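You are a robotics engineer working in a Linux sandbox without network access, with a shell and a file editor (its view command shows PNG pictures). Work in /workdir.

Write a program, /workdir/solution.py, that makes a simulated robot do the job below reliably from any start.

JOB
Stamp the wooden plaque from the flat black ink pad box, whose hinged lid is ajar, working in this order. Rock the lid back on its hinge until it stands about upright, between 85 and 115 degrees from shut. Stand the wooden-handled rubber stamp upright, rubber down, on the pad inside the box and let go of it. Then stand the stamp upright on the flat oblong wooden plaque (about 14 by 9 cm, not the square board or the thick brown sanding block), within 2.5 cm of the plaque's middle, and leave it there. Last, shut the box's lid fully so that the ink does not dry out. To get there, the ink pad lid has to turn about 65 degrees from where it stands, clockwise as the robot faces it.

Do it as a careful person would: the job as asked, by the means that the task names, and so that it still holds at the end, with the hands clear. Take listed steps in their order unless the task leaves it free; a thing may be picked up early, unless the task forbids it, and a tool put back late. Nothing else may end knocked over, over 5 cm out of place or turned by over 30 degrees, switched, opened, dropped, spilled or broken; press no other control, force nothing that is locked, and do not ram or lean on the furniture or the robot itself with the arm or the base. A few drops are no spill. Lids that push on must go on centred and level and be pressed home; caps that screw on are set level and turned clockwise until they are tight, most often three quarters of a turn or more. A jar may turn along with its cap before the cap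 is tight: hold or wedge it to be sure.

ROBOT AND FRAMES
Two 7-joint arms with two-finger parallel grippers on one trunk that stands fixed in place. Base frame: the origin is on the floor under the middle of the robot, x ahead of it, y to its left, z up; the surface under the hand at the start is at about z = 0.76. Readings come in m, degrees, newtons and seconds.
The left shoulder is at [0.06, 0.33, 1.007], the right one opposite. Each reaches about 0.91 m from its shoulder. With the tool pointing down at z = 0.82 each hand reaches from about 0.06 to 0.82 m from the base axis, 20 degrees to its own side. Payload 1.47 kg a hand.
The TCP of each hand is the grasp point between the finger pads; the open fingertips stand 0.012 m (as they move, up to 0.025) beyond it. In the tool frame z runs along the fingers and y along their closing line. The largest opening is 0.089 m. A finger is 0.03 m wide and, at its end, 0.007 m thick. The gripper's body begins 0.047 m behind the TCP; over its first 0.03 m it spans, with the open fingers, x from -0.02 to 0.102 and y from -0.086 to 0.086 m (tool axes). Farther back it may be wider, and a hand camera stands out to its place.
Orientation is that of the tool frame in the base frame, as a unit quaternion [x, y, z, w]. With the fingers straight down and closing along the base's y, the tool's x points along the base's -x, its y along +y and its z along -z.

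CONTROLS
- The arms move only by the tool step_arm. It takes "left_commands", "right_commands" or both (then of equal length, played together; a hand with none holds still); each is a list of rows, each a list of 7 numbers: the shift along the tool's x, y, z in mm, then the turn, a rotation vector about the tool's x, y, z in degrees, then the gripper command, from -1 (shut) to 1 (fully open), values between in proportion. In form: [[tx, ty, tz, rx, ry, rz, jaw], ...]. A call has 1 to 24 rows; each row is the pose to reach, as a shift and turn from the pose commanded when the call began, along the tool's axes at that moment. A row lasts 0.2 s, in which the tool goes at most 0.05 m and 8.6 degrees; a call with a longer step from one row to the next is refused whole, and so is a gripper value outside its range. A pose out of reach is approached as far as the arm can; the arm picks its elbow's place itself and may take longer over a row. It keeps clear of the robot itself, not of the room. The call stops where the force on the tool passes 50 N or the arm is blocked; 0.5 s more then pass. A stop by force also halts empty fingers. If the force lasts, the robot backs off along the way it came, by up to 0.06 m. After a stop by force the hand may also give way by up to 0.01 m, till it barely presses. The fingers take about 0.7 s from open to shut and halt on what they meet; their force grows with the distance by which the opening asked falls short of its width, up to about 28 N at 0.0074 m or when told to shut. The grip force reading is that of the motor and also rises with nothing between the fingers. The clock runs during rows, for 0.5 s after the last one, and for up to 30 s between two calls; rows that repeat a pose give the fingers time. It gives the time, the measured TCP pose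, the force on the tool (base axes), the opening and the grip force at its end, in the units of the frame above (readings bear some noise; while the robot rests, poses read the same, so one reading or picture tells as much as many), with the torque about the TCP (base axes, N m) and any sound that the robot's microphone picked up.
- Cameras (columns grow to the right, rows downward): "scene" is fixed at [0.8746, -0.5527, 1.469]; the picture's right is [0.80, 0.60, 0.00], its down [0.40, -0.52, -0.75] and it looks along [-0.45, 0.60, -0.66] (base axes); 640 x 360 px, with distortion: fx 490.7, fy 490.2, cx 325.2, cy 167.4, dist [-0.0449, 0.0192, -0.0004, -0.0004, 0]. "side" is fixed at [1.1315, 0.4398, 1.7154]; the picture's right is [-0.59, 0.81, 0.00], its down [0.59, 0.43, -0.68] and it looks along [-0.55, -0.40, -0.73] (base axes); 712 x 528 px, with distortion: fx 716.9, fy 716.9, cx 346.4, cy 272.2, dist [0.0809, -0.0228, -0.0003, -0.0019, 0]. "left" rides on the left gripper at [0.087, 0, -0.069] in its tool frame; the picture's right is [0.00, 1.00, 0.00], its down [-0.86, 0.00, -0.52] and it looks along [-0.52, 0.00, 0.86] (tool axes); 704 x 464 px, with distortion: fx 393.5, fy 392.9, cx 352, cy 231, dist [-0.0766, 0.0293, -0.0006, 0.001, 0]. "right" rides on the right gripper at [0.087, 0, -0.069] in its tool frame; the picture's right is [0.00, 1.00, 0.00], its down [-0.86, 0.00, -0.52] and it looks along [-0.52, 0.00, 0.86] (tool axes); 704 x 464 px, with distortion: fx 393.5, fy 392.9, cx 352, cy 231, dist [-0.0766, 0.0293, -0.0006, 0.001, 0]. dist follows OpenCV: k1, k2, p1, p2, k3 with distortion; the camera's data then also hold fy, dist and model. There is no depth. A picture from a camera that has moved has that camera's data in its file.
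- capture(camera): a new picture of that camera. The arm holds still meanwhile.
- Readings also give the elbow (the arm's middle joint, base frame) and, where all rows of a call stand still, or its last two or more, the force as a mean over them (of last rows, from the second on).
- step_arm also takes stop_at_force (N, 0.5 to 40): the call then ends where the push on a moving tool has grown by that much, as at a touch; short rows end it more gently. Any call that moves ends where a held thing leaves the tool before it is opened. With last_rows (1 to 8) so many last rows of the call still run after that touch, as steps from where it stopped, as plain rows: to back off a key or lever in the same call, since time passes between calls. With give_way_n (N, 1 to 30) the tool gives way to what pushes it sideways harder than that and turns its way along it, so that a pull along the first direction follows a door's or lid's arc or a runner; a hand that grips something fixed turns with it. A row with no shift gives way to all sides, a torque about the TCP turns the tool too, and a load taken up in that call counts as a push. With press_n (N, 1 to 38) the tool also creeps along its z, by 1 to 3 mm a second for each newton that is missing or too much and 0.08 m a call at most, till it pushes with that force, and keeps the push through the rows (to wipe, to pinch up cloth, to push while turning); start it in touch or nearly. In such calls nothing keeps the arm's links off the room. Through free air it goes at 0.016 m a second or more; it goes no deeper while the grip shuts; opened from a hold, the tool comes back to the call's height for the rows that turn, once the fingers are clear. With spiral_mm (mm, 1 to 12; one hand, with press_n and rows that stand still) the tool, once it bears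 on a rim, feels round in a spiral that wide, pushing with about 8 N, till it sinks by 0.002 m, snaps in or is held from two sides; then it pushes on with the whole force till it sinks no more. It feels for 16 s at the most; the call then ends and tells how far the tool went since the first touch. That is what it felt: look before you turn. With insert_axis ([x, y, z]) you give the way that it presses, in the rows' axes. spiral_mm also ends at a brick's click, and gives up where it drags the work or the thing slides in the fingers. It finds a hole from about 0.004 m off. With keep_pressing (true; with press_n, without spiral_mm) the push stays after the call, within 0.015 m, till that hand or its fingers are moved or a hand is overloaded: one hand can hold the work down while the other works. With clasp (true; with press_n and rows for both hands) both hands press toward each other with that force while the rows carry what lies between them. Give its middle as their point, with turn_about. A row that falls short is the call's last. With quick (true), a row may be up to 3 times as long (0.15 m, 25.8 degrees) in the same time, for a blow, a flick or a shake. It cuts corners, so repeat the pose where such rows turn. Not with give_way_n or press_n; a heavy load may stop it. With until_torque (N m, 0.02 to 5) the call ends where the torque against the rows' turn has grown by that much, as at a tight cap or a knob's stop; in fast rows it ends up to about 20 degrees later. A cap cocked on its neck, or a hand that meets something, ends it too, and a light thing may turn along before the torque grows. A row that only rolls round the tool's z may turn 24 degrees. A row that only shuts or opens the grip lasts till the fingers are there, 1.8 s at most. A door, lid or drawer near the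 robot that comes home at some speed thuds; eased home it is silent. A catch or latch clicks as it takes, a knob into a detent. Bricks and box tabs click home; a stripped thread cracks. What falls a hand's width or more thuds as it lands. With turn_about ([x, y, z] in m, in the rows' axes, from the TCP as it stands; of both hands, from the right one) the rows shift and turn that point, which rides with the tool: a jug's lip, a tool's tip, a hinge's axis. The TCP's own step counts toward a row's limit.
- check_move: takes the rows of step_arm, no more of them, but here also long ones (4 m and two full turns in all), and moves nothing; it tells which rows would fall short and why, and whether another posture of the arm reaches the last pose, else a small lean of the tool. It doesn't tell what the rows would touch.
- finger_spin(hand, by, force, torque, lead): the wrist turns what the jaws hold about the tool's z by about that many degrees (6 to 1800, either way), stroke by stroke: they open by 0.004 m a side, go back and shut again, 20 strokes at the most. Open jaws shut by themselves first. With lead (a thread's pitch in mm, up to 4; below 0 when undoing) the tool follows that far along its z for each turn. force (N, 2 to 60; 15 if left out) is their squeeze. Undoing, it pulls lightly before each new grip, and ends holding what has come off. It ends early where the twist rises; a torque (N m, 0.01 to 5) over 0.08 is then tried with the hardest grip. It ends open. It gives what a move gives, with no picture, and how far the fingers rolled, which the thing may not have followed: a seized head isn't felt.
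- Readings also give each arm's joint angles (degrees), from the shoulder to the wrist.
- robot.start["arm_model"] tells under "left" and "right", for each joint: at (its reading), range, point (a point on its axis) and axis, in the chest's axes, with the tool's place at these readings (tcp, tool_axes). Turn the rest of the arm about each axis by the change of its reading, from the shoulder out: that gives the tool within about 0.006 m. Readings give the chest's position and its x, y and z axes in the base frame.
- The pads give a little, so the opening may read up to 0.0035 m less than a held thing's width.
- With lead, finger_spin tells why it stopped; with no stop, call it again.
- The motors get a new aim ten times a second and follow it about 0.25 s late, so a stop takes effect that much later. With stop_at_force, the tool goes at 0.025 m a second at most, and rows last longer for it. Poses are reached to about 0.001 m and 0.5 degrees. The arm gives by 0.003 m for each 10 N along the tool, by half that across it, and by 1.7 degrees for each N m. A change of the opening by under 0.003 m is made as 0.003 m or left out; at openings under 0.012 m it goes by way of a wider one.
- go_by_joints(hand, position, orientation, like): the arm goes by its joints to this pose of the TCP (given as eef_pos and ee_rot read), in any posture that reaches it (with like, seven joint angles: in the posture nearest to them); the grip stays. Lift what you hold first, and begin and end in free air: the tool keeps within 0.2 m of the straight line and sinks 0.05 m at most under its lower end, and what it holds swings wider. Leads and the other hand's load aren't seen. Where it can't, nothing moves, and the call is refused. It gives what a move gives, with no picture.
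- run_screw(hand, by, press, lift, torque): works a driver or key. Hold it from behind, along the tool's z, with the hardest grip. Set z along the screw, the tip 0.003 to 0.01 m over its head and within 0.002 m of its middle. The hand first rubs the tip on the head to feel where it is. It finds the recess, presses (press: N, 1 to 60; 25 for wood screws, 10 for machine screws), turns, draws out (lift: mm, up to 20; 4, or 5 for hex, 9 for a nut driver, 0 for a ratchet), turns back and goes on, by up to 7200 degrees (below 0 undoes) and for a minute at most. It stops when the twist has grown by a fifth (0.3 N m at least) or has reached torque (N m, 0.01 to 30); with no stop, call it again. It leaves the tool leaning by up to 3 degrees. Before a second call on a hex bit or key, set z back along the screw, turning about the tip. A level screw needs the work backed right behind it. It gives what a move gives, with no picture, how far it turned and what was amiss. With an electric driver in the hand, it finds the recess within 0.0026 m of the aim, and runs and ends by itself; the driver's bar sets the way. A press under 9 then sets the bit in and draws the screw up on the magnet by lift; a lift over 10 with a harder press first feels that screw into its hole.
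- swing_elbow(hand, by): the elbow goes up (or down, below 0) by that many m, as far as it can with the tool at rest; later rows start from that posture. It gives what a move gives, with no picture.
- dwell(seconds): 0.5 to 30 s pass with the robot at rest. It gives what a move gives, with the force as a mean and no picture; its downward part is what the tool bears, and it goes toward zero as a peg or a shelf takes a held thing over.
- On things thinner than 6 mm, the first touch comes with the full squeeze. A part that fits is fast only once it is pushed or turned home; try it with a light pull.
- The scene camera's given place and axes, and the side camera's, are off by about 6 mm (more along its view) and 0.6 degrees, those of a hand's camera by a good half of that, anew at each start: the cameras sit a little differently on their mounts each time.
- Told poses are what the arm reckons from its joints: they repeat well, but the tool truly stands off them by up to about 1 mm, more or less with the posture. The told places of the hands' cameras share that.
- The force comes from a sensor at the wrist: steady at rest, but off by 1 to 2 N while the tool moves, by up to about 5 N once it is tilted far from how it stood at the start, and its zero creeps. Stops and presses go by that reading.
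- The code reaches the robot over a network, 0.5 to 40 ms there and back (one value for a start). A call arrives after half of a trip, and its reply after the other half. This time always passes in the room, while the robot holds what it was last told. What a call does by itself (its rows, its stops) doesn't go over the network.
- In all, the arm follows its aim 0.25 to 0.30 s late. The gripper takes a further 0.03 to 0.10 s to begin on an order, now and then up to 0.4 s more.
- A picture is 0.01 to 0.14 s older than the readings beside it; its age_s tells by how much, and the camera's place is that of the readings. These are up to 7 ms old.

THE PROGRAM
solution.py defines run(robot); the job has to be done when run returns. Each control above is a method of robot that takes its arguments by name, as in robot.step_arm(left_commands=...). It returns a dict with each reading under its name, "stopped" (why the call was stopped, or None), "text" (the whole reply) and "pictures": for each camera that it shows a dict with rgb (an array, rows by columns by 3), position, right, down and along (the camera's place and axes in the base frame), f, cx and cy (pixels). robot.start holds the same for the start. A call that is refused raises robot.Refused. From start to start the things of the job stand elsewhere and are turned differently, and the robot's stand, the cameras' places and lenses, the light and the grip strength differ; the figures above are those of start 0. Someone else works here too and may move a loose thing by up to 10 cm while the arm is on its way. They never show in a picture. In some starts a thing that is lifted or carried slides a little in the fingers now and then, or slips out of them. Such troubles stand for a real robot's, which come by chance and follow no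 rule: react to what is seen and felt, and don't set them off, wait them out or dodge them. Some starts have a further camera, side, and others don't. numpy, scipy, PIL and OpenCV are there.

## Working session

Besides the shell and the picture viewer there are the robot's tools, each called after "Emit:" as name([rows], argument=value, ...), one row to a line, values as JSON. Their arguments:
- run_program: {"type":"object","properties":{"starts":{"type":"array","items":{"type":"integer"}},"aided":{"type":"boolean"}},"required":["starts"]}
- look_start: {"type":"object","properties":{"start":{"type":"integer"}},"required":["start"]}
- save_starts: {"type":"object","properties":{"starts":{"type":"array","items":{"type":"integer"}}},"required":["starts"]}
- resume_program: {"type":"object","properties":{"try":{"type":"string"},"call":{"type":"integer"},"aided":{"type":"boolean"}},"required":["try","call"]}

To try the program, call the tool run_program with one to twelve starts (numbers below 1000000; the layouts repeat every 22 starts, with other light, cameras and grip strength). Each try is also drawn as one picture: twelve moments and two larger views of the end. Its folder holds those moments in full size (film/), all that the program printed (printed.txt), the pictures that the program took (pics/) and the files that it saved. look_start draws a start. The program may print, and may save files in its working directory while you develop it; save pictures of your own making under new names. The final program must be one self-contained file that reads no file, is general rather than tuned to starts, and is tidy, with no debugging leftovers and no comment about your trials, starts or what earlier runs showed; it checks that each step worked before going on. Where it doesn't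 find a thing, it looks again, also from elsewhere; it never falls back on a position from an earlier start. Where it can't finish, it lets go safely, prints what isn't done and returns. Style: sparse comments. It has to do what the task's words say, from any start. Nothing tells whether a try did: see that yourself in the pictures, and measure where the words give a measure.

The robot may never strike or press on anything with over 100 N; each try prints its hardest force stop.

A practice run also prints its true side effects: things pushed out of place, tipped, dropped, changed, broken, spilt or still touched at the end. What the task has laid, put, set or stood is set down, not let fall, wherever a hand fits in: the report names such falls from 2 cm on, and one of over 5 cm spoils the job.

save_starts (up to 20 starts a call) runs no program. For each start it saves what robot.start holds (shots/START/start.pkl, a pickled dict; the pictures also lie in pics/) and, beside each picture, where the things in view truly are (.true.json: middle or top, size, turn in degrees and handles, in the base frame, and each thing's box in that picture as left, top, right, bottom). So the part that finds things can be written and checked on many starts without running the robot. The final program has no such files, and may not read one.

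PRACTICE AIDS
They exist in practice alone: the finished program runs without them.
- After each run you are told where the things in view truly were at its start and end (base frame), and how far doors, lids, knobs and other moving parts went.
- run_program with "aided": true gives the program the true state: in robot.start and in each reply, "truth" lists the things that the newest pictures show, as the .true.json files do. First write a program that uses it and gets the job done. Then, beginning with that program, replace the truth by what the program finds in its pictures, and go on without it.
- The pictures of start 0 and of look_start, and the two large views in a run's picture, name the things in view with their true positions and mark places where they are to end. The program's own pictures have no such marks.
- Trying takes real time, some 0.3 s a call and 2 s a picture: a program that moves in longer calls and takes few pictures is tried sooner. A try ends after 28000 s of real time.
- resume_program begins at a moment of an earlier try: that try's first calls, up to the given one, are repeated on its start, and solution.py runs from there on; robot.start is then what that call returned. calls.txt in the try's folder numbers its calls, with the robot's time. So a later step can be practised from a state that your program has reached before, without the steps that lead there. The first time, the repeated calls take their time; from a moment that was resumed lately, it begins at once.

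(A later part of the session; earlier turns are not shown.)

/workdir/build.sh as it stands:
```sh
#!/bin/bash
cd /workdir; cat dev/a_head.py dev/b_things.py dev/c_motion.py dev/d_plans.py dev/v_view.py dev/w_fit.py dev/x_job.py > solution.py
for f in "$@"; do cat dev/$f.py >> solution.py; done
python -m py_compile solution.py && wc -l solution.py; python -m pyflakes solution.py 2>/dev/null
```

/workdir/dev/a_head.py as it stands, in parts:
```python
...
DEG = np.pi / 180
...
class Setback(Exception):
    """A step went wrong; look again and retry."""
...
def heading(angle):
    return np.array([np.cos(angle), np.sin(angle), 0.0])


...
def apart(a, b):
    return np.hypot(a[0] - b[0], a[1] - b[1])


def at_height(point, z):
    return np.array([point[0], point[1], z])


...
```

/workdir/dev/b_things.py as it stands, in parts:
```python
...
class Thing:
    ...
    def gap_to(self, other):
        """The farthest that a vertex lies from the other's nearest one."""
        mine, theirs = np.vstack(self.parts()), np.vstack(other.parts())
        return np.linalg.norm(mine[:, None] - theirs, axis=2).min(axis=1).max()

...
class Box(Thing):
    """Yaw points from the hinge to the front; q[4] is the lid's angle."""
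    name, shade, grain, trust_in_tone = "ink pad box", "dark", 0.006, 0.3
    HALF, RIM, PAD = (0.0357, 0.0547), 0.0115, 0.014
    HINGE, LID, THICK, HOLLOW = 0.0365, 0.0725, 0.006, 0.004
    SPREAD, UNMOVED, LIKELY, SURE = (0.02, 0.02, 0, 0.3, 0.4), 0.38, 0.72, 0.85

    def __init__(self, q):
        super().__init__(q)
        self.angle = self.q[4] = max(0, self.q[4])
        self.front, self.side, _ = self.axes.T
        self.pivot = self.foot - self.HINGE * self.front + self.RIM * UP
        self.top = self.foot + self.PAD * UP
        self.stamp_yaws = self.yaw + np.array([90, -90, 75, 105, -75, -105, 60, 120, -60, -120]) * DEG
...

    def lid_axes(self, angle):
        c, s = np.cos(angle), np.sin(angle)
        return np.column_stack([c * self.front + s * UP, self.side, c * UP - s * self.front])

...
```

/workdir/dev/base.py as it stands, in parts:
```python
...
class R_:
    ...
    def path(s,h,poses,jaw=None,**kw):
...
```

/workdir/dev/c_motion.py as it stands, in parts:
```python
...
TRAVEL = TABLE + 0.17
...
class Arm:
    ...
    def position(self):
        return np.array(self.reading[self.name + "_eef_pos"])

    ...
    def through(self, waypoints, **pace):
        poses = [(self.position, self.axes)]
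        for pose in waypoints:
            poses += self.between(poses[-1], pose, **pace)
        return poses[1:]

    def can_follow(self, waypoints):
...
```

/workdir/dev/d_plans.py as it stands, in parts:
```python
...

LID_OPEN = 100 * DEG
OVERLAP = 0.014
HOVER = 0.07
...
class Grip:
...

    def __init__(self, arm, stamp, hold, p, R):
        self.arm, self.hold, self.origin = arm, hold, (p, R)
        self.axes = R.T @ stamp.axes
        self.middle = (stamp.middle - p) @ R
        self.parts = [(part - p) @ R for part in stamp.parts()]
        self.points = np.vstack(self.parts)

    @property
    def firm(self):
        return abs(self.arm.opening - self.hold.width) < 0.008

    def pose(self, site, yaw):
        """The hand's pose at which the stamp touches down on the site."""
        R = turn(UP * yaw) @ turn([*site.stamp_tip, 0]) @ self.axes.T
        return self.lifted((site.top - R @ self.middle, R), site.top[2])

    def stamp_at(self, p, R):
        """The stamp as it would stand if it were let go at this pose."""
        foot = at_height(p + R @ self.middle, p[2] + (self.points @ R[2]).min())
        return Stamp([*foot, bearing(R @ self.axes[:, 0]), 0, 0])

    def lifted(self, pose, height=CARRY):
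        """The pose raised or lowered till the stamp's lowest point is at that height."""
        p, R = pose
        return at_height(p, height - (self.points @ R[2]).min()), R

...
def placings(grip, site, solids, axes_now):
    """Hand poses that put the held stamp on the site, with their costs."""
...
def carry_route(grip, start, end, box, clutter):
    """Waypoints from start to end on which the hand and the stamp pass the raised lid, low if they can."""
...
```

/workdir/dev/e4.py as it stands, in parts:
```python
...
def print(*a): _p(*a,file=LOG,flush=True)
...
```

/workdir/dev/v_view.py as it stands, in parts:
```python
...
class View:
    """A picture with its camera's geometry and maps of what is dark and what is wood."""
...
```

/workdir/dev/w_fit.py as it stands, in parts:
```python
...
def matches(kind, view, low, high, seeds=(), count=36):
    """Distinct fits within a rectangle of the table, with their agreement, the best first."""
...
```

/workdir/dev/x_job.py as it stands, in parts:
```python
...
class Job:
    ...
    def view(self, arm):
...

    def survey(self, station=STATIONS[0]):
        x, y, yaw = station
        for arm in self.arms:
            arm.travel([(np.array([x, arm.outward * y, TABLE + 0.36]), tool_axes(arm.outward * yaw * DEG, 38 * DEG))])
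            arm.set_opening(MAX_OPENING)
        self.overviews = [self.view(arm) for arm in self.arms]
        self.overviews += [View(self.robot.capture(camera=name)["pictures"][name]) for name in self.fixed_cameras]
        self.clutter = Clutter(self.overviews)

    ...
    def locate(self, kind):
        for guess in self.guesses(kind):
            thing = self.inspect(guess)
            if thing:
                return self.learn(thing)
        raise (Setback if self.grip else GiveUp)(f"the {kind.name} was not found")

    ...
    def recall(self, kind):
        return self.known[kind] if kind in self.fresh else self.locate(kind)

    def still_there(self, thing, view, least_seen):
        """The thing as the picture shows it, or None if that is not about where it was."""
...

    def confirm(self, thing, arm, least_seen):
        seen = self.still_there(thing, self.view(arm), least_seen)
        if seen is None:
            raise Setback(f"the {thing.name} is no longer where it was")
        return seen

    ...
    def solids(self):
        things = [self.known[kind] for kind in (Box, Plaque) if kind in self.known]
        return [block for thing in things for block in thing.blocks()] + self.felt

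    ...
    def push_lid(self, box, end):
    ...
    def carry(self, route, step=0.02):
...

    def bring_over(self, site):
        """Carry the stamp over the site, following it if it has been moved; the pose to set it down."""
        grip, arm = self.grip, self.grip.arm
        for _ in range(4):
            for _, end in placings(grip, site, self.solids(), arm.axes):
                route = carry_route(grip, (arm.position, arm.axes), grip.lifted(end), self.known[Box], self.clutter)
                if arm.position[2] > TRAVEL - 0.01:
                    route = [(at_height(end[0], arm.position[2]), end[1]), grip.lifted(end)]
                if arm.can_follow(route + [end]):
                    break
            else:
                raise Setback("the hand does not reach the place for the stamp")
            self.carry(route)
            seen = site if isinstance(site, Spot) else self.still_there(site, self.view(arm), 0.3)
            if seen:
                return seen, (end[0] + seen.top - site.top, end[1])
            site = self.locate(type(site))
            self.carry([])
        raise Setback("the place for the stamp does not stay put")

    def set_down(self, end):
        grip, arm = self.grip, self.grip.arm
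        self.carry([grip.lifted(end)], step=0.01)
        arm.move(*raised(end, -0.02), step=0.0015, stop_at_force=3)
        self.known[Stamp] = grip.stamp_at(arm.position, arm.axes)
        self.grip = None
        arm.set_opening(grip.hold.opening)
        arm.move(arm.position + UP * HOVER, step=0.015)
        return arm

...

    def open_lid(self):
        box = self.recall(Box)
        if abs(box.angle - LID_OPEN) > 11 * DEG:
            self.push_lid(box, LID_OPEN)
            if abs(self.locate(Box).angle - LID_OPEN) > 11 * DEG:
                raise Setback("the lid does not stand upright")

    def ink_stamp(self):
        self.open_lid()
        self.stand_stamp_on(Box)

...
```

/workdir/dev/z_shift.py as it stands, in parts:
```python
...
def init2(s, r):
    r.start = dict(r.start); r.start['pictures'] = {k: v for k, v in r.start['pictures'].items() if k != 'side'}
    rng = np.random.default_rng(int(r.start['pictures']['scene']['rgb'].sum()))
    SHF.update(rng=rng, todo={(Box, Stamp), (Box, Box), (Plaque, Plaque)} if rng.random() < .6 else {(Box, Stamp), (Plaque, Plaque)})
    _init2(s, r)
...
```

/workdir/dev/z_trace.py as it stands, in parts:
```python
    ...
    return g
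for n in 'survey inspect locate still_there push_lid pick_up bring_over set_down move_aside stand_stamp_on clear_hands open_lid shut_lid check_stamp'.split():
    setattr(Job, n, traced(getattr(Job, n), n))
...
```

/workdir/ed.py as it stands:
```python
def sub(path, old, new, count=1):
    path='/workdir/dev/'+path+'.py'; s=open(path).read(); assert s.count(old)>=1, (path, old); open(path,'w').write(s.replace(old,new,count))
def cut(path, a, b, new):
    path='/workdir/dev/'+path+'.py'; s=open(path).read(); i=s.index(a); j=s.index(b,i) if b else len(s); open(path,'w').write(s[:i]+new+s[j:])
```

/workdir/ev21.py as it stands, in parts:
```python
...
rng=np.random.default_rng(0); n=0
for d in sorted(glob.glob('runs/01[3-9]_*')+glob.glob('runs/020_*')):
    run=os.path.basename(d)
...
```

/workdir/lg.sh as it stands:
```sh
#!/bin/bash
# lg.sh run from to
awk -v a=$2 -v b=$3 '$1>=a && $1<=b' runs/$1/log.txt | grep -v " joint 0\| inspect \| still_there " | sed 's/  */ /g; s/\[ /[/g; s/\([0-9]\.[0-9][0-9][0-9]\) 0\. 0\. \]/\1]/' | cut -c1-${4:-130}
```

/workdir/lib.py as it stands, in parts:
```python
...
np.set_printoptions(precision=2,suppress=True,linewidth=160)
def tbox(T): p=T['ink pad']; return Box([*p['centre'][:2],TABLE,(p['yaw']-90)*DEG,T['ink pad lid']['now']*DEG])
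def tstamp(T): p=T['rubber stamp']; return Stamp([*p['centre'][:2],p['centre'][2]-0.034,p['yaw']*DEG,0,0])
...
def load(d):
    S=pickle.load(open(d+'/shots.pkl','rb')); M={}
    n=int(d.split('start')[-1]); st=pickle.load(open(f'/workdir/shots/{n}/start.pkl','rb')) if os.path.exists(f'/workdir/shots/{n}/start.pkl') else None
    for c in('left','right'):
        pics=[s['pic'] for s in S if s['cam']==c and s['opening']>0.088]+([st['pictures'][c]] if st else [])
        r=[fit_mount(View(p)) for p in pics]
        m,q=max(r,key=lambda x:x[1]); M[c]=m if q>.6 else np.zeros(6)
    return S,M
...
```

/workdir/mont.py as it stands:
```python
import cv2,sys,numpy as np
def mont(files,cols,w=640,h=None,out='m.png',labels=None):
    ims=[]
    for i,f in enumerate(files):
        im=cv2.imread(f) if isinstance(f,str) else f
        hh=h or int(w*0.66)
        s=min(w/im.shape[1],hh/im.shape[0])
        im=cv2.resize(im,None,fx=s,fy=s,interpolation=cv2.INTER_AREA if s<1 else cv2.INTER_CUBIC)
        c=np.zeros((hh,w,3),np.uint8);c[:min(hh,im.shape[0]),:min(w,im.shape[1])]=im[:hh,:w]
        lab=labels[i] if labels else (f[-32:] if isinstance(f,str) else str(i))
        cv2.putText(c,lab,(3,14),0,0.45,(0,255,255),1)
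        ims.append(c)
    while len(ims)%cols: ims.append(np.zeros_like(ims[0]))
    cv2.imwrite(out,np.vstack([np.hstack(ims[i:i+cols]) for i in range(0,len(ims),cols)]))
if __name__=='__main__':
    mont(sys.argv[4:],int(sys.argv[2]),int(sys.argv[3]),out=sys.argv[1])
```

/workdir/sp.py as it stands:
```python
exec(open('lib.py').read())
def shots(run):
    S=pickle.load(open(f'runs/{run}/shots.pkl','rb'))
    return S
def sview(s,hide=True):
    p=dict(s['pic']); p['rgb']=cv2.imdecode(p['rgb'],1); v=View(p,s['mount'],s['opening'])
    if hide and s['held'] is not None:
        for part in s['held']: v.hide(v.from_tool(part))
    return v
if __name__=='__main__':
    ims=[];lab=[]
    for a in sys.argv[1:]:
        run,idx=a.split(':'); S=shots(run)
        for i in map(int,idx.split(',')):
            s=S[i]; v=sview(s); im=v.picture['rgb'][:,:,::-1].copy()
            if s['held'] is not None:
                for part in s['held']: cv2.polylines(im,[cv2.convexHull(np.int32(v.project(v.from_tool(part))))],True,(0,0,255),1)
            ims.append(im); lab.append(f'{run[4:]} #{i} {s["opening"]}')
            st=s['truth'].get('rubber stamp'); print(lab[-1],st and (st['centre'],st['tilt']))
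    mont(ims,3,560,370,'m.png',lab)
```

```bash
cd /workdir && cat > ev22.py <<'E'
src=open('sp.py').read(); exec(src[:src.index("if __name__")])
rng=np.random.default_rng(0); out=[]
for d in sorted(glob.glob('runs/01[356]_*')+glob.glob('runs/020_*')):
    run=os.path.basename(d)
    try: S=shots(run)
    except Exception: continue
    seen=set()
    for i,s in enumerate(S):
        T=s['truth']
        if s['cam'] in ('scene','side') and s['cam'] not in seen and 'ink pad lid' in T and T['ink pad lid']['now']>80 and 'Box' in s['known']:
            seen.add(s['cam']); v=sview(s); b=tbox(T)
            F=matches(Box,v,b.middle-0.17,b.middle+0.17,[b])
            out.append((run,s['cam'],b.q,[(sc,f.q) for sc,f in F]))
pickle.dump(out,open('fx.pkl','wb'))
E
timeout 570 python ev22.py; cat > ev23.py <<'E'
exec(open('lib.py').read())
O=pickle.load(open('fx.pkl','rb')); rng=np.random.default_rng(0)
runs=sorted({o[0] for o in O})
for cams in (('scene',),('scene','side')):
  for tol,floor,mar in ((.03,.65,.1),(.035,.65,.1),(.035,.6,.15),(.035,.7,.15)):
    res={}
    for sh in (0,.03,.05,.075,.1):
        hit=[]
        for r in runs:
            oo=[o for o in O if o[0]==r and o[1] in cams]
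            for k in range(6 if sh else 1):
                q=oo[0][2].copy(); q[:3]+=sh*heading(rng.uniform(0,6.3)); q[3]+=rng.uniform(-.25,.25)*(sh>0); b=Box(q)
                F=[(sc,Box(f)) for o in oo for sc,f in o[3]]
                here=max([sc for sc,f in F if f.gap_to(b)<tol],default=0); there=max([sc for sc,f in F],default=0)
                hit.append(there>max(floor,here+mar))
        res[sh]=round(np.mean(hit),2)
    print(cams,tol,floor,mar,res)
E
python ev23.py
```

```text
('scene',) 0.03 0.65 0.1 {0: np.float64(0.0), 0.03: np.float64(0.79), 0.05: np.float64(0.96), 0.075: np.float64(0.96), 0.1: np.float64(0.96)}
('scene',) 0.035 0.65 0.1 {0: np.float64(0.0), 0.03: np.float64(0.59), 0.05: np.float64(0.94), 0.075: np.float64(0.96), 0.1: np.float64(0.96)}
('scene',) 0.035 0.6 0.15 {0: np.float64(0.0), 0.03: np.float64(0.59), 0.05: np.float64(0.95), 0.075: np.float64(0.96), 0.1: np.float64(0.96)}
('scene',) 0.035 0.7 0.15 {0: np.float64(0.0), 0.03: np.float64(0.56), 0.05: np.float64(0.85), 0.075: np.float64(0.85), 0.1: np.float64(0.85)}
('scene', 'side') 0.03 0.65 0.1 {0: np.float64(0.0), 0.03: np.float64(0.83), 0.05: np.float64(1.0), 0.075: np.float64(1.0), 0.1: np.float64(1.0)}
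('scene', 'side') 0.035 0.65 0.1 {0: np.float64(0.0), 0.03: np.float64(0.58), 0.05: np.float64(1.0), 0.075: np.float64(0.99), 0.1: np.float64(1.0)}
('scene', 'side') 0.035 0.6 0.15 {0: np.float64(0.0), 0.03: np.float64(0.51), 0.05: np.float64(0.98), 0.075: np.float64(1.0), 0.1: np.float64(1.0)}
('scene', 'side') 0.035 0.7 0.15 {0: np.float64(0.0), 0.03: np.float64(0.4), 0.05: np.float64(0.88), 0.075: np.float64(0.89), 0.1: np.float64(0.89)}
```

```bash
cd /workdir && python - <<'E'
exec(open('ed.py').read())
cut('x_job','    def bring_over','    def set_down','''    def route_to(self, site):
        """Poses that take the held stamp over the site, and the pose to set it down."""
        grip, arm = self.grip, self.grip.arm
        for _, end in placings(grip, site, self.solids(), arm.axes):
            if arm.position[2] > TRAVEL - 0.01:
                route = [(at_height(end[0], arm.position[2]), end[1]), grip.lifted(end)]
            else:
                route = carry_route(grip, (arm.position, arm.axes), grip.lifted(end), self.known[Box], self.clutter)
            if arm.can_follow(route + [end]):
                return arm.through(route, step=0.0199, swing=4.9 * DEG), end
        raise Setback("the hand does not reach the place for the stamp")

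    def bring_over(self, site):
        """Carry the stamp over the site, following it if it has been moved; the pose to set it down."""
        for attempt in range(4):
            route, end = self.route_to(site)
            if isinstance(site, Box) and attempt == 0:
                # If the box has been moved its lid may be in the way, so look while still well short of it.
                far = list(itertools.takewhile(lambda pose: apart(pose[0], site.foot) > 0.19, route))
                self.carry(far)
                route = [] if self.seems_moved(site) else route[len(far):]
            self.carry(route)
            if isinstance(site, Spot):
                return site, end
            seen = route and self.still_there(site, self.view(self.grip.arm), 0.3)
            if seen:
                return seen, (end[0] + seen.top - site.top, end[1])
            site = self.locate(type(site))
            self.carry([])
            if isinstance(site, Box) and not site.is_open:
                raise Setback("the lid no longer stands upright")
        raise Setback("the place for the stamp does not stay put")

''')
sub('x_job','''                return arm.through(route, step=0.0199, swing=4.9 * DEG), end
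''','''                return arm.through(route, step=0.02, swing=5 * DEG), end
''')
sub('x_job','''        self.overviews = [self.view(arm) for arm in self.arms]
        self.overviews += [View(self.robot.capture(camera=name)["pictures"][name]) for name in self.fixed_cameras]
''','''        self.overviews = [self.view(arm) for arm in self.arms] + self.fixed_views()
''')
sub('x_job','''    def survey(self''','''    def fixed_views(self):
        return [View(self.robot.capture(camera=name)["pictures"][name]) for name in self.fixed_cameras]

    def survey(self''')
sub('x_job','''    def confirm(self''','''    def seems_moved(self, thing):
        """Whether the fixed cameras show the thing more clearly somewhere else than where it was."""
        fits = [match for view in self.fixed_views()
                for match in matches(type(thing), view, thing.middle - 0.13, thing.middle + 0.13, [thing])]
        here = max([score for score, fit in fits if fit.gap_to(thing) < 0.035], default=0)
        return any(score > max(0.65, here + 0.1) for score, _ in fits)

    def confirm(self''')
cut('x_job','    def open_lid','    def ink_stamp','''    def open_lid(self):
        box = self.recall(Box)
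        if not box.is_open:
            self.push_lid(box, Box.OPEN)
            if not self.locate(Box).is_open:
                raise Setback("the lid does not stand upright")

''')
sub('d_plans','LID_OPEN = 100 * DEG\n','')
sub('b_things','''    HINGE, LID, THICK, HOLLOW = 0.0365, 0.0725, 0.006, 0.004
''','''    HINGE, LID, THICK, HOLLOW, OPEN = 0.0365, 0.0725, 0.006, 0.004, 100 * DEG
''')
sub('b_things','''    def lid_axes(self, angle):
''','''    @property
    def is_open(self):
        return abs(self.angle - self.OPEN) < 11 * DEG

    def lid_axes(self, angle):
''')
sub('z_trace',"'survey inspect locate still_there ","'survey inspect locate still_there seems_moved ")
E
grep -n LID_OPEN dev/[a-z]_*.py; sed -i 's/todo={(Box, Stamp), (Box, Box), (Plaque, Plaque)} if rng.random() < .6 else {(Box, Stamp), (Plaque, Plaque)}/todo={(Box, Box)} if rng.random() < .75 else set()/' dev/z_shift.py; ./build.sh z_trace z_shift
```

```text
1492 solution.py
```

Emit:
run_program(starts=[302,305,307,308,309,310,311,312], aided=true)

```text
start 302: the program ran to its end; ended at 293 s after 159 calls; force stops 0; side effects: none; picture: runs/021_start302/film.png
truly, at the start (base frame, m): ink pad lid middle [0.627, -0.028, 0.797], turned to 34.8 degrees (shut 0.0, open 180.0); rubber stamp middle [0.667, 0.184, 0.794], turned -90.0 degrees; ink pad middle [0.626, -0.02, 0.767], turned -173.0 degrees; wooden plaque top [0.8, 0.02, 0.774], turned 0.0 degrees; paint brush middle [0.55, -0.45, 0.767], turned 0.0 degrees; stir stick middle [0.788, -0.328, 0.761], turned 14.0 degrees; wooden plaque middle [0.8, 0.02, 0.767], turned 0.0 degrees; index card middle [0.785, -0.406, 0.76], turned 0.0 degrees; lid middle [0.945, -0.17, 0.832], turned -90.0 degrees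; small wooden block middle [0.75, 0.14, 0.765], turned -12.0 degrees; square base board middle [0.55, -0.55, 0.766], turned 0.0 degrees; chalk paint jar middle [0.945, -0.17, 0.798], turned -90.0 degrees; small wooden block middle [0.755, 0.245, 0.765], turned 80.0 degrees; spring clamp middle [0.782, -0.504, 0.773], turned 21.0 degrees; small wooden block middle [0.788, 0.175, 0.765], turned 8.0 degrees
truly, at the end (base frame, m): ink pad lid middle [0.548, -0.039, 0.777], turned to -0.0 degrees (shut 0.0, open 180.0); rubber stamp middle [0.8, 0.02, 0.808], turned -134.0 degrees; ink pad middle [0.548, -0.04, 0.767], turned -171.0 degrees; wooden plaque top [0.8, 0.02, 0.774], turned 0.0 degrees; adhesive tube cap middle [0.487, 0.647, 0.779], turned -9.0 degrees; square base board middle [0.55, -0.55, 0.766], turned 0.0 degrees; paint brush middle [0.55, -0.45, 0.767], turned 0.0 degrees; wooden slat middle [0.6, 0.619, 0.773], turned 101.0 degrees; craft adhesive tube middle [0.496, 0.709, 0.771], turned -9.0 degrees; candle holder middle [0.749, 0.573, 0.822], turned 0.0 degrees; round glass plate middle [0.751, 0.57, 0.762], turned 0.0 degrees; spring clamp middle [0.782, -0.504, 0.773], turned 21.0 degrees; pencil middle [0.8, -0.63, 0.764], turned 12.0 degrees
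truly, parts that move: ink pad lid turns from 0 (shut) to 180 (open) degrees: 34.8 at the start, -0 to 100.3 on the way, -0 at the end; battery candle button slides from 0 (shut) to 3 (open) mm: -0 at the start, -0 to -0 on the way, -0 at the end
calls 159 pics 35 sim 293 cpu 92 ['28:the ink pad box is no longer where it was', '61:SHIFT Box 91mm']

start 305: the program ran to its end; ended at 270 s after 138 calls; force stops 0; side effects: none; picture: runs/021_start305/film.png
truly, at the start (base frame, m): ink pad lid middle [0.53, -0.243, 0.797], turned to 34.8 degrees (shut 0.0, open 180.0); rubber stamp middle [0.585, 0.219, 0.794], turned -90.0 degrees; ink pad middle [0.523, -0.246, 0.767], turned -63.0 degrees; wooden plaque top [0.75, 0.02, 0.774], turned 0.0 degrees; paint brush middle [0.5, -0.45, 0.767], turned 0.0 degrees; square base board middle [0.5, -0.55, 0.766], turned 0.0 degrees; small wooden block middle [0.7, 0.14, 0.765], turned -12.0 degrees; wooden plaque middle [0.75, 0.02, 0.767], turned 0.0 degrees; index card middle [0.735, -0.406, 0.76], turned 0.0 degrees; small wooden block middle [0.738, 0.175, 0.765], turned 8.0 degrees; spring clamp middle [0.732, -0.504, 0.773], turned 21.0 degrees; stir stick middle [0.738, -0.328, 0.761], turned 14.0 degrees; small wooden block middle [0.705, 0.245, 0.765], turned 80.0 degrees; small wooden block middle [0.795, 0.135, 0.765], turned 30.0 degrees; wooden finial middle [0.79, 0.24, 0.785], turned 0.0 degrees; pencil middle [0.75, -0.63, 0.764], turned 12.0 degrees
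truly, at the end (base frame, m): ink pad lid middle [0.523, -0.247, 0.777], turned to -0.0 degrees (shut 0.0, open 180.0); rubber stamp middle [0.75, 0.02, 0.808], turned -60.0 degrees; ink pad middle [0.524, -0.246, 0.767], turned -63.0 degrees; wooden plaque top [0.75, 0.02, 0.774], turned 0.0 degrees; adhesive tube cap middle [0.437, 0.647, 0.779], turned -9.0 degrees; square base board middle [0.5, -0.55, 0.766], turned 0.0 degrees; wooden slat middle [0.55, 0.619, 0.773], turned 101.0 degrees; paint brush middle [0.5, -0.45, 0.767], turned 0.0 degrees; craft adhesive tube middle [0.446, 0.709, 0.771], turned -9.0 degrees; candle holder middle [0.699, 0.573, 0.822], turned 0.0 degrees; round glass plate middle [0.701, 0.57, 0.762], turned 0.0 degrees; spring clamp middle [0.732, -0.504, 0.773], turned 21.0 degrees; pencil middle [0.75, -0.63, 0.764], turned 12.0 degrees; wooden slat middle [0.735, 0.715, 0.773], turned -5.0 degrees; wooden slat middle [0.721, 0.737, 0.773], turned -5.0 degrees; index card middle [0.735, -0.406, 0.76], turned 0.0 degrees
truly, parts that move: ink pad lid turns from 0 (shut) to 180 (open) degrees: 34.8 at the start, -0 to 99.6 on the way, -0 at the end; battery candle button slides from 0 (shut) to 3 (open) mm: -0 at the start, -0 to -0 on the way, -0 at the end
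calls 138 pics 30 sim 270 cpu 80 ['46:SHIFT Box 93mm']

start 307: the program ran to its end; ended at 262 s after 132 calls; force stops 0; side effects: none; picture: runs/021_start307/film.png
truly, at the start (base frame, m): ink pad lid middle [0.543, 0.073, 0.797], turned to 34.8 degrees (shut 0.0, open 180.0); rubber stamp middle [0.515, 0.187, 0.794], turned -90.0 degrees; ink pad middle [0.544, 0.065, 0.767], turned 4.0 degrees; wooden plaque top [0.75, 0.02, 0.774], turned 0.0 degrees; wooden plaque middle [0.75, 0.02, 0.767], turned 0.0 degrees; small wooden block middle [0.705, 0.245, 0.765], turned 80.0 degrees; small wooden block middle [0.7, 0.14, 0.765], turned -12.0 degrees
truly, at the end (base frame, m): ink pad lid middle [0.544, 0.065, 0.777], turned to -0.0 degrees (shut 0.0, open 180.0); rubber stamp middle [0.75, 0.019, 0.808], turned -152.0 degrees; ink pad middle [0.544, 0.066, 0.767], turned 4.0 degrees; wooden plaque top [0.75, 0.02, 0.774], turned 0.0 degrees; adhesive tube cap middle [0.437, 0.647, 0.779], turned -9.0 degrees; square base board middle [0.5, -0.55, 0.766], turned 0.0 degrees; wooden slat middle [0.55, 0.619, 0.773], turned 101.0 degrees; paint brush middle [0.5, -0.45, 0.767], turned 0.0 degrees; craft adhesive tube middle [0.446, 0.709, 0.771], turned -9.0 degrees; candle holder middle [0.699, 0.573, 0.822], turned 0.0 degrees; round glass plate middle [0.701, 0.57, 0.762], turned 0.0 degrees; wooden slat middle [0.735, 0.715, 0.773], turned -5.0 degrees; wooden slat middle [0.721, 0.737, 0.773], turned -5.0 degrees
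truly, parts that move: ink pad lid turns from 0 (shut) to 180 (open) degrees: 34.8 at the start, -0 to 98.2 on the way, -0 at the end; battery candle button slides from 0 (shut) to 3 (open) mm: -0 at the start, -0 to -0 on the way, -0 at the end
calls 132 pics 30 sim 262 cpu 100 ['43:SHIFT Box 95mm']

start 308: the program ran to its end; ended at 322 s after 169 calls; force stops 0; side effects: none; picture: runs/021_start308/film.png
truly, at the start (base frame, m): ink pad lid middle [0.453, -0.165, 0.797], turned to 34.8 degrees (shut 0.0, open 180.0); rubber stamp middle [0.605, 0.152, 0.794], turned -90.0 degrees; ink pad middle [0.456, -0.157, 0.767], turned 161.0 degrees; wooden plaque top [0.75, 0.02, 0.774], turned 0.0 degrees; paint brush middle [0.5, -0.45, 0.767], turned 0.0 degrees; square base board middle [0.5, -0.55, 0.766], turned 0.0 degrees; small wooden block middle [0.7, 0.14, 0.765], turned -12.0 degrees; index card middle [0.735, -0.406, 0.76], turned 0.0 degrees; stir stick middle [0.738, -0.328, 0.761], turned 14.0 degrees; spring clamp middle [0.732, -0.504, 0.773], turned 21.0 degrees; small wooden block middle [0.705, 0.245, 0.765], turned 80.0 degrees; small wooden block middle [0.738, 0.175, 0.765], turned 8.0 degrees; wooden plaque middle [0.75, 0.02, 0.767], turned 0.0 degrees; wooden finial middle [0.79, 0.24, 0.785], turned 0.0 degrees; small wooden block middle [0.795, 0.135, 0.765], turned 30.0 degrees
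truly, at the end (base frame, m): ink pad lid middle [0.487, -0.209, 0.777], turned to -0.0 degrees (shut 0.0, open 180.0); rubber stamp middle [0.75, 0.021, 0.808], turned 30.0 degrees; ink pad middle [0.486, -0.21, 0.767], turned 154.0 degrees; wooden plaque top [0.75, 0.02, 0.774], turned 0.0 degrees; adhesive tube cap middle [0.437, 0.647, 0.779], turned -9.0 degrees; square base board middle [0.5, -0.55, 0.766], turned 0.0 degrees; wooden slat middle [0.55, 0.619, 0.773], turned 101.0 degrees; paint brush middle [0.5, -0.45, 0.767], turned 0.0 degrees; craft adhesive tube middle [0.446, 0.709, 0.771], turned -9.0 degrees; candle holder middle [0.699, 0.573, 0.822], turned 0.0 degrees; round glass plate middle [0.701, 0.57, 0.762], turned 0.0 degrees; spring clamp middle [0.732, -0.504, 0.773], turned 21.0 degrees; pencil middle [0.75, -0.63, 0.764], turned 12.0 degrees; index card middle [0.735, -0.406, 0.76], turned 0.0 degrees; wooden slat middle [0.735, 0.715, 0.773], turned -5.0 degrees; wooden slat middle [0.721, 0.737, 0.773], turned -5.0 degrees
truly, parts that move: ink pad lid turns from 0 (shut) to 180 (open) degrees: 34.8 at the start, -0 to 98.8 on the way, -0 at the end; battery candle button slides from 0 (shut) to 3 (open) mm: -0 at the start, -0 to -0 on the way, -0 at the end
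calls 169 pics 35 sim 322 cpu 101 ['28:the ink pad box is no longer where it was', '69:SHIFT Box 95mm']

start 309: the program ran to its end; ended at 609 s after 323 calls; force stops 0; side effects: none; picture: runs/021_start309/film.png
truly, at the start (base frame, m): ink pad lid middle [0.453, -0.328, 0.797], turned to 34.8 degrees (shut 0.0, open 180.0); rubber stamp middle [0.55, 0.177, 0.794], turned -90.0 degrees; ink pad middle [0.455, -0.32, 0.767], turned 168.0 degrees; wooden plaque top [0.75, 0.02, 0.774], turned 0.0 degrees; paint brush middle [0.5, -0.45, 0.767], turned 0.0 degrees; square base board middle [0.5, -0.55, 0.766], turned 0.0 degrees; wooden plaque middle [0.75, 0.02, 0.767], turned 0.0 degrees; small wooden block middle [0.7, 0.14, 0.765], turned -12.0 degrees; small wooden block middle [0.738, 0.175, 0.765], turned 8.0 degrees; small wooden block middle [0.795, 0.135, 0.765], turned 30.0 degrees; small wooden block middle [0.705, 0.245, 0.765], turned 80.0 degrees; spring clamp middle [0.732, -0.504, 0.773], turned 21.0 degrees; stir stick middle [0.738, -0.328, 0.761], turned 14.0 degrees; index card middle [0.735, -0.406, 0.76], turned 0.0 degrees; lid middle [0.895, -0.17, 0.832], turned -90.0 degrees; sanding block middle [0.898, -0.035, 0.775], turned 64.0 degrees
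truly, at the end (base frame, m): ink pad lid middle [0.454, -0.319, 0.777], turned to -0.0 degrees (shut 0.0, open 180.0); rubber stamp middle [0.751, 0.02, 0.808], turned 151.0 degrees; ink pad middle [0.454, -0.32, 0.767], turned 168.0 degrees; wooden plaque top [0.75, 0.02, 0.774], turned 0.0 degrees; adhesive tube cap middle [0.437, 0.647, 0.779], turned -9.0 degrees; square base board middle [0.5, -0.55, 0.766], turned 0.0 degrees; wooden slat middle [0.55, 0.619, 0.773], turned 101.0 degrees; paint brush middle [0.5, -0.45, 0.767], turned 0.0 degrees; craft adhesive tube middle [0.446, 0.709, 0.771], turned -9.0 degrees; candle holder middle [0.699, 0.573, 0.822], turned 0.0 degrees; round glass plate middle [0.701, 0.57, 0.762], turned 0.0 degrees; spring clamp middle [0.732, -0.504, 0.773], turned 21.0 degrees; pencil middle [0.75, -0.63, 0.764], turned 12.0 degrees; index card middle [0.735, -0.406, 0.76], turned 0.0 degrees; wooden slat middle [0.735, 0.715, 0.773], turned -5.0 degrees; wooden slat middle [0.721, 0.737, 0.773], turned -5.0 degrees
truly, parts that move: ink pad lid turns from 0 (shut) to 180 (open) degrees: 34.8 at the start, -0 to 98.6 on the way, -0 at the end; battery candle button slides from 0 (shut) to 3 (open) mm: -0 at the start, -0 to -0 on the way, -0 at the end
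calls 323 pics 62 sim 609 cpu 158 ['52:SHIFT Box 97mm', '61:the stamp is not in the fingers', '202:the stamp is not in the fingers', '238:the stamp is not in the fingers']

start 310: the program ran to its end; ended at 251 s after 129 calls; force stops 0; side effects: none; picture: runs/021_start310/film.png
truly, at the start (base frame, m): ink pad lid middle [0.665, -0.317, 0.797], turned to 34.8 degrees (shut 0.0, open 180.0); rubber stamp middle [0.493, 0.058, 0.794], turned -90.0 degrees; ink pad middle [0.669, -0.324, 0.767], turned 33.0 degrees; wooden plaque top [0.7, -0.08, 0.774], turned 0.0 degrees; paint brush middle [0.45, -0.55, 0.767], turned 0.0 degrees; small wooden block middle [0.65, 0.04, 0.765], turned -12.0 degrees; small wooden block middle [0.688, 0.075, 0.765], turned 8.0 degrees; small wooden block middle [0.655, 0.145, 0.765], turned 80.0 degrees; square base board middle [0.45, -0.65, 0.766], turned 0.0 degrees; wooden plaque middle [0.7, -0.08, 0.767], turned 0.0 degrees; small wooden block middle [0.745, 0.035, 0.765], turned 30.0 degrees; wooden finial middle [0.74, 0.14, 0.785], turned 0.0 degrees; index card middle [0.685, -0.506, 0.76], turned 0.0 degrees; stir stick middle [0.688, -0.428, 0.761], turned 14.0 degrees; spring clamp middle [0.682, -0.604, 0.773], turned 21.0 degrees; battery candle button middle [0.826, 0.0, 0.778], slid to -0.0 (shut 0.0, open 0.003)
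truly, at the end (base frame, m): ink pad lid middle [0.67, -0.322, 0.777], turned to -0.0 degrees (shut 0.0, open 180.0); rubber stamp middle [0.701, -0.081, 0.808], turned -135.0 degrees; ink pad middle [0.669, -0.321, 0.767], turned 33.0 degrees; wooden plaque top [0.7, -0.08, 0.774], turned 0.0 degrees; adhesive tube cap middle [0.387, 0.547, 0.779], turned -9.0 degrees; wooden slat middle [0.5, 0.519, 0.773], turned 101.0 degrees; paint brush middle [0.45, -0.55, 0.767], turned 0.0 degrees; craft adhesive tube middle [0.396, 0.609, 0.771], turned -9.0 degrees; square base board middle [0.45, -0.65, 0.766], turned 0.0 degrees; round glass plate middle [0.651, 0.47, 0.762], turned 0.0 degrees; spring clamp middle [0.682, -0.604, 0.773], turned 21.0 degrees; index card middle [0.685, -0.506, 0.76], turned 0.0 degrees; stir stick middle [0.688, -0.428, 0.761], turned 14.0 degrees; pencil middle [0.7, -0.73, 0.764], turned 12.0 degrees
truly, parts that move: ink pad lid turns from 0 (shut) to 180 (open) degrees: 34.8 at the start, -0 to 98.6 on the way, -0 at the end; battery candle button slides from 0 (shut) to 3 (open) mm: -0 at the start, -0 to -0 on the way, -0 at the end
calls 129 pics 29 sim 251 cpu 79 ['45:SHIFT Box 97mm']

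start 311: the program ran to its end; ended at 283 s after 141 calls; force stops 0; side effects: none; picture: runs/021_start311/film.png
truly, at the start (base frame, m): ink pad lid middle [0.428, -0.21, 0.797], turned to 34.8 degrees (shut 0.0, open 180.0); rubber stamp middle [0.445, 0.204, 0.794], turned -90.0 degrees; ink pad middle [0.43, -0.202, 0.767], turned 171.0 degrees; wooden plaque top [0.65, 0.07, 0.774], turned 0.0 degrees; wooden plaque middle [0.65, 0.07, 0.767], turned 0.0 degrees; small wooden block middle [0.6, 0.19, 0.765], turned -12.0 degrees; paint brush middle [0.4, -0.4, 0.767], turned 0.0 degrees; small wooden block middle [0.638, 0.225, 0.765], turned 8.0 degrees; small wooden block middle [0.695, 0.185, 0.765], turned 30.0 degrees; small wooden block middle [0.605, 0.295, 0.765], turned 80.0 degrees; square base board middle [0.4, -0.5, 0.766], turned 0.0 degrees; battery candle button middle [0.776, 0.15, 0.778], slid to -0.0 (shut 0.0, open 0.003); wooden finial middle [0.69, 0.29, 0.785], turned 0.0 degrees; stir stick middle [0.638, -0.278, 0.761], turned 14.0 degrees; sanding block middle [0.798, 0.015, 0.775], turned 64.0 degrees; lid middle [0.795, -0.12, 0.832], turned -90.0 degrees
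truly, at the end (base frame, m): ink pad lid middle [0.43, -0.202, 0.777], turned to -0.0 degrees (shut 0.0, open 180.0); rubber stamp middle [0.65, 0.069, 0.808], turned -180.0 degrees; ink pad middle [0.429, -0.203, 0.767], turned 171.0 degrees; wooden plaque top [0.65, 0.07, 0.774], turned 0.0 degrees; candle holder middle [0.599, 0.623, 0.822], turned 0.0 degrees; square base board middle [0.4, -0.5, 0.766], turned 0.0 degrees; wooden slat middle [0.45, 0.669, 0.773], turned 101.0 degrees; paint brush middle [0.4, -0.4, 0.767], turned 0.0 degrees; adhesive tube cap middle [0.337, 0.697, 0.779], turned -9.0 degrees; round glass plate middle [0.601, 0.62, 0.762], turned 0.0 degrees; spring clamp middle [0.632, -0.454, 0.773], turned 21.0 degrees; pencil middle [0.65, -0.58, 0.764], turned 12.0 degrees; craft adhesive tube middle [0.346, 0.759, 0.771], turned -9.0 degrees; index card middle [0.635, -0.356, 0.76], turned 0.0 degrees; wooden slat middle [0.635, 0.765, 0.773], turned -5.0 degrees; wooden slat middle [0.621, 0.787, 0.773], turned -5.0 degrees
truly, parts that move: ink pad lid turns from 0 (shut) to 180 (open) degrees: 34.8 at the start, -0 to 98.6 on the way, -0 at the end; battery candle button slides from 0 (shut) to 3 (open) mm: -0 at the start, -0 to -0 on the way, -0 at the end
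calls 141 pics 29 sim 283 cpu 91 ['52:SHIFT Box 86mm']

start 312: the program ran to its end; ended at 321 s after 158 calls; force stops 0; side effects: none; picture: runs/021_start312/film.png
truly, at the start (base frame, m): ink pad lid middle [0.775, -0.158, 0.797], turned to 34.8 degrees (shut 0.0, open 180.0); rubber stamp middle [0.625, 0.194, 0.794], turned -90.0 degrees; ink pad middle [0.779, -0.151, 0.767], turned 147.0 degrees; wooden plaque top [0.8, 0.02, 0.774], turned 0.0 degrees; paint brush middle [0.55, -0.45, 0.767], turned 0.0 degrees; square base board middle [0.55, -0.55, 0.766], turned 0.0 degrees; stir stick middle [0.788, -0.328, 0.761], turned 14.0 degrees; index card middle [0.785, -0.406, 0.76], turned 0.0 degrees; spring clamp middle [0.782, -0.504, 0.773], turned 21.0 degrees
truly, at the end (base frame, m): ink pad lid middle [0.749, -0.228, 0.777], turned to -0.0 degrees (shut 0.0, open 180.0); rubber stamp middle [0.799, 0.021, 0.808], turned -60.0 degrees; ink pad middle [0.749, -0.229, 0.767], turned 142.0 degrees; wooden plaque top [0.8, 0.02, 0.774], turned 0.0 degrees; adhesive tube cap middle [0.487, 0.647, 0.779], turned -9.0 degrees; square base board middle [0.55, -0.55, 0.766], turned 0.0 degrees; paint brush middle [0.55, -0.45, 0.767], turned 0.0 degrees; craft adhesive tube middle [0.496, 0.709, 0.771], turned -9.0 degrees; wooden slat middle [0.6, 0.619, 0.773], turned 101.0 degrees; candle holder middle [0.749, 0.573, 0.822], turned 0.0 degrees; round glass plate middle [0.751, 0.57, 0.762], turned 0.0 degrees; spring clamp middle [0.782, -0.504, 0.773], turned 21.0 degrees
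truly, parts that move: ink pad lid turns from 0 (shut) to 180 (open) degrees: 34.8 at the start, -0 to 94.9 on the way, -0 at the end; battery candle button slides from 0 (shut) to 3 (open) mm: -0 at the start, -0 to -0 on the way, -0 at the end
calls 158 pics 35 sim 321 cpu 103 ['25:the ink pad box is no longer where it was', '59:SHIFT Box 97mm']
```

```bash
cd /workdir && for d in runs/021_*; do echo $d $(awk '/seems_moved/{f=1} f&&/-> (True|False|1|0)/{print $1,$4; f=0}' $d/log.txt | tr '\n' ';') $(grep -h MOVED $d/log.txt | awk '{print "MOVED@"$1}' | tr '\n' ' '); done; ./lg.sh 021_start309 50 260 150 | grep -v "pic \|locate\|matches (\|agree\|candidates\|survey\|-> Box\|-> Plaque\|-> left\|-> right" | head -90
```

```text
runs/021_start302 76 True; MOVED@27
runs/021_start305 61 True;
runs/021_start307 57 True;
runs/021_start308 84 False; MOVED@27
runs/021_start309 164 False;
runs/021_start310 57 True;
runs/021_start311 64 True;
runs/021_start312 74 True; MOVED@24 MOVED@25 MOVED@26 MOVED@43
 52 134 -> Stamp[0.549 0.178 0.761 90.43 0.65 -0.71 ]~2mm
 52 134 -> Stamp[0.549 0.178 0.76 90.43 0. 0. ]~2mm
 52 134 SHIFT Box[0.455 -0.319 0.76 78.87 98.244]~3mm Box[0.552 -0.307 0.76 73.882 98.244]~99mm
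 52 134 stand_stamp_on Box
 52 134 pick_up Stamp[0.549 0.178 0.76 90.43 0. 0. ]~2mm .
 57 143 -> Stamp[0.549 0.178 0.76 90.088]~1mm
 59 146 -> Stamp[0.55 0.177 0.76 89.911]~1mm
 61 148 TILT 0 91 [0.502, 0.171, 0.776]
 61 150 stopped stopped in row 5 (right hand): the held thing left the tool; the comma [0.549 0.178 0.86 ]
 61 150 carried right [0.549 0.178 0.86 ] lean 12 legs 1 opening 0.0
 61 150 !! Setback the stamp is not in the fingers
 61 150 clear_hands
 62 151 open_lid
 71 168 stand_stamp_on Box
 82 192 -> Stamp[0.533 0.173 0.777 271.54 92.29 -0.782]~2mm,tilt 92/93
 82 192 -> Stamp[0.533 0.173 0.777 271.54 92.29 -0.782]~2mm,tilt 92/93
 82 192 move_aside Stamp[0.533 0.173 0.777 271.54 92.29 -0.782]~2mm,tilt 92/93 Box[0.455 -0.319 0.76 78.791 98.548]~3mm
 89 203 pick_up Stamp[0.533 0.173 0.777 271.54 92.29 -0.782]~2mm,tilt 92/93 .
 96 221 -> Stamp[0.534 0.172 0.778 271.274 92.29 -0.782]~2mm,tilt 92/93
 98 224 -> Stamp[0.535 0.172 0.777 271.282 92.29 -0.782]~1mm,tilt 92/93
100 227 carried right [0.469 0.171 0.828] lean 50 legs 1 opening 0.0268
100 227 -> Spot[0.5 0.1 0.76][15.999 -0.203]
100 227 bring_over Spot[0.5 0.1 0.76][15.999 -0.203]
102 227 TILT 93 42 [0.479, 0.13, 0.827]
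103 233 TILT 42 53 [0.485, 0.126, 0.837]
103 234 carried right [0.503 0.095 0.868] lean -26 legs 28 opening 0.0276
103 234 -> (Spot[0.5 0.1 0.76][15.999 -0.203] ([0.503 0.095 0.83 ] .))
103 234 set_down ([0.503 0.095 0.83 ] .)
104 235 carried right [0.503 0.095 0.867] lean -27 legs 1 opening 0.0276
106 243 stopped stopped in row 9 (right hand): the force on the tool changed by as muc [0.503 0.095 0.823]
107 243 TILT 53 93 [0.499, 0.102, 0.775]
117 259 -> Stamp[0.481 0.132 0.779 30.646 94.019 -0.095]~1mm,tilt 94/93
117 259 -> Stamp[0.481 0.132 0.779 30.646 94.019 -0.095]~1mm,tilt 94/93
117 259 -> Stamp[0.481 0.132 0.779 30.646 94.019 -0.095]~1mm,tilt 94/93
117 259 move_aside Stamp[0.481 0.132 0.779 30.646 94.019 -0.095]~1mm,tilt 94/93 Box[0.455 -0.319 0.76 78.791 98.548]~3mm
124 270 pick_up Stamp[0.481 0.132 0.779 30.646 94.019 -0.095]~1mm,tilt 94/93 .
131 291 -> Stamp[0.483 0.13 0.78 30.85 94.019 -0.095]~3mm,tilt 94/93
133 295 -> Stamp[0.483 0.13 0.779 30.771 94.019 -0.095]~2mm,tilt 94/93
135 296 TILT 93 62 [0.5, 0.1, 0.798]
135 298 carried right [0.514 0.077 0.829] lean 40 legs 1 opening 0.0268
135 298 -> Spot[0.46 0.06 0.76][16. -0.024]
135 298 bring_over Spot[0.46 0.06 0.76][16. -0.024]
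137 298 TILT 62 16 [0.469, 0.045, 0.831]
137 302 carried right [0.457 0.067 0.864] lean -38 legs 16 opening 0.0268
137 302 -> (Spot[0.46 0.06 0.76][16. -0.024] ([0.456 0.067 0.827] .))
137 302 set_down ([0.456 0.067 0.827] .)
138 302 carried right [0.455 0.068 0.865] lean -38 legs 1 opening 0.0268
139 308 stopped stopped in row 24 (right hand): the force on the tool changed by as mu [0.455 0.067 0.83 ]
140 308 TILT 16 0 [0.471, 0.038, 0.794]
152 329 -> Stamp[0.47 0.038 0.762 27.652 0.507 0.145]~3mm
152 329 -> Stamp[0.47 0.038 0.76 27.652]~2mm
152 329 -> Stamp[0.47 0.038 0.76 27.652]~2mm
152 329 pick_up Stamp[0.47 0.038 0.76 27.652]~2mm .
157 336 -> Stamp[0.471 0.037 0.76 27.872]~1mm
159 339 -> Stamp[0.472 0.038 0.76 28.067]~1mm
161 342 carried right [0.471 0.036 0.859] lean 12 legs 1 opening 0.0264
161 342 bring_over Box[0.455 -0.319 0.76 78.791 98.548]~3mm
163 345 carried right [0.471 -0.116 0.86 ] lean 12 legs 8 opening 0.0264
163 345 seems_moved Box[0.455 -0.319 0.76 78.791 98.548]~3mm
164 345 -> False
165 350 carried right [0.455 -0.32 0.859] lean 12 legs 11 opening 0.0264
166 350 -> (Box[0.455 -0.32 0.76 78.321 98.548]~1mm ([0.455 -0.321 0.835] .))
166 350 set_down ([0.455 -0.321 0.835] .)
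167 350 carried right [0.455 -0.321 0.859] lean 12 legs 1 opening 0.0264
168 355 stopped stopped in row 19 (right hand): the force on the tool changed by as mu [0.455 -0.32 0.835]
181 374 stand_stamp_on Plaque
189 388 pick_up Stamp[0.455 -0.319 0.774 -11.363]~1mm .
196 403 -> Stamp[0.455 -0.32 0.774 -10.981]~1mm
198 406 -> Stamp[0.455 -0.319 0.774 -10.872]~1mm
200 409 carried right [0.455 -0.322 0.858] lean 30 legs 1 opening 0.0264
200 409 bring_over Plaque[0.75 0.021 0.76 180.201]~1mm
202 412 stopped stopped in row 12 (right hand): the held thing left the tool; the comm [0.61 -0.24 0.858]
202 412 carried right [0.61 -0.24 0.858] lean 30 legs 27 opening 0.0
202 412 !! Setback the stamp is not in the fingers
202 412 clear_hands
203 414 stand_stamp_on Plaque
217 434 -> Stamp[0.589 -0.279 0.76 133.044 0.385 -0.589]~1mm
217 434 -> Stamp[0.589 -0.279 0.76 133.044]~1mm
219 437 check left hand would fall short: row 7, 8, 9, 10, 11 (row 7: the arm would meet the robot's body; short by 0.018 m and 4.0 degrees; no clear 
221 438 REFUSED go_by_joints it found no way there; nothing moved
224 443 pick_up Stamp[0.589 -0.279 0.76 133.044]~1mm .
232 455 -> Stamp[0.59 -0.279 0.76 132.07 0. 0. ]~1mm
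234 458 -> Stamp[0.59 -0.281 0.76 133.504]~1mm
236 462 carried right [0.588 -0.28 0.859] lean 30 legs 1 opening 0.0272
236 462 bring_over Plaque[0.75 0.021 0.76 179.989]~1mm
238 463 stopped stopped in row 5 (right hand): the held thing left the tool; the comma [0.634 -0.195 0.859]
238 463 carried right [0.634 -0.195 0.859] lean 30 legs 17 opening 0.0
238 463 !! Setback the stamp is not in the fingers
238 463 clear_hands
239 464 stand_stamp_on Plaque
```

```bash
cd /workdir && grep -h MOVED runs/021_start312/log.txt; for f in runs/01[3-9]*/log.txt runs/021*/log.txt; do grep -H MOVED $f | awk '$2>33' ; done | cut -c6-140; ./lg.sh 021_start312 20 50 150 | grep -v "pic \|locate\|matches (\|candidates\|survey"
```

```text
 24    55    MOVED ink pad [0.779, -0.151, 0.767] 147.0 [0.765, -0.19, 0.767] 144.0
 25    58    MOVED ink pad [0.765, -0.19, 0.767] 144.0 [0.762, -0.197, 0.767] 143.0
 26    58   MOVED ink pad [0.762, -0.197, 0.767] 143.0 [0.753, -0.223, 0.767] 142.0
 43    84    MOVED ink pad [0.753, -0.223, 0.767] 142.0 [0.749, -0.229, 0.767] 142.0
016_start243/log.txt:154   318     MOVED ink pad [0.455, -0.321, 0.767] 168.0 [0.47, -0.324, 0.767] 168.0
021_start312/log.txt: 43    84    MOVED ink pad [0.753, -0.223, 0.767] 142.0 [0.749, -0.229, 0.767] 142.0
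 22 53 agree 0.90 Box[0.78 -0.149 0.76 56.786 34.376]~3mm
 22 53 -> Box[0.78 -0.149 0.76 56.786 34.376]~3mm
 24 55 MOVED ink pad [0.779, -0.151, 0.767] 147.0 [0.765, -0.19, 0.767] 144.0
 25 58 MOVED ink pad [0.765, -0.19, 0.767] 144.0 [0.762, -0.197, 0.767] 143.0
 25 58 agree 0.12 Box[0.781 -0.167 0.76 58.592 34.376]~42mm
 25 58 -> None
 25 58 !! Setback the ink pad box is no longer where it was
 25 58 clear_hands
 26 58 MOVED ink pad [0.762, -0.197, 0.767] 143.0 [0.753, -0.223, 0.767] 142.0
 26 60 open_lid
 30 66 agree 0.00 Box[0.779 -0.15 0.76 52.174 32.28 ]~78mm
 34 71 -> Box[0.753 -0.222 0.76 52.201 33.638]~2mm
 34 71 -> Box[0.753 -0.222 0.76 52.201 33.638]~2mm
 34 71 push_lid Box[0.753 -0.222 0.76 52.201 33.638]~2mm 1.745
 39 77 agree 0.93 Box[0.753 -0.222 0.76 52.219 33.638]~2mm
 39 77 -> Box[0.753 -0.222 0.76 52.219 33.638]~2mm
 42 84 agree 0.80 Box[0.754 -0.222 0.76 52.096 33.638]~2mm
 42 84 -> Box[0.754 -0.222 0.76 52.096 33.638]~2mm
 43 84 LID 34.1 88.6
 43 84 MOVED ink pad [0.753, -0.223, 0.767] 142.0 [0.749, -0.229, 0.767] 142.0
 44 89 LID 88.6 94.9
 45 91 -> right
 50 98 agree 0.99 Box[0.748 -0.227 0.76 52.695 94.624]~2mm
 50 98 -> Box[0.748 -0.227 0.76 52.695 94.624]~2mm
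 50 98 -> Box[0.748 -0.227 0.76 52.695 94.624]~2mm
 50 98 open_lid
```

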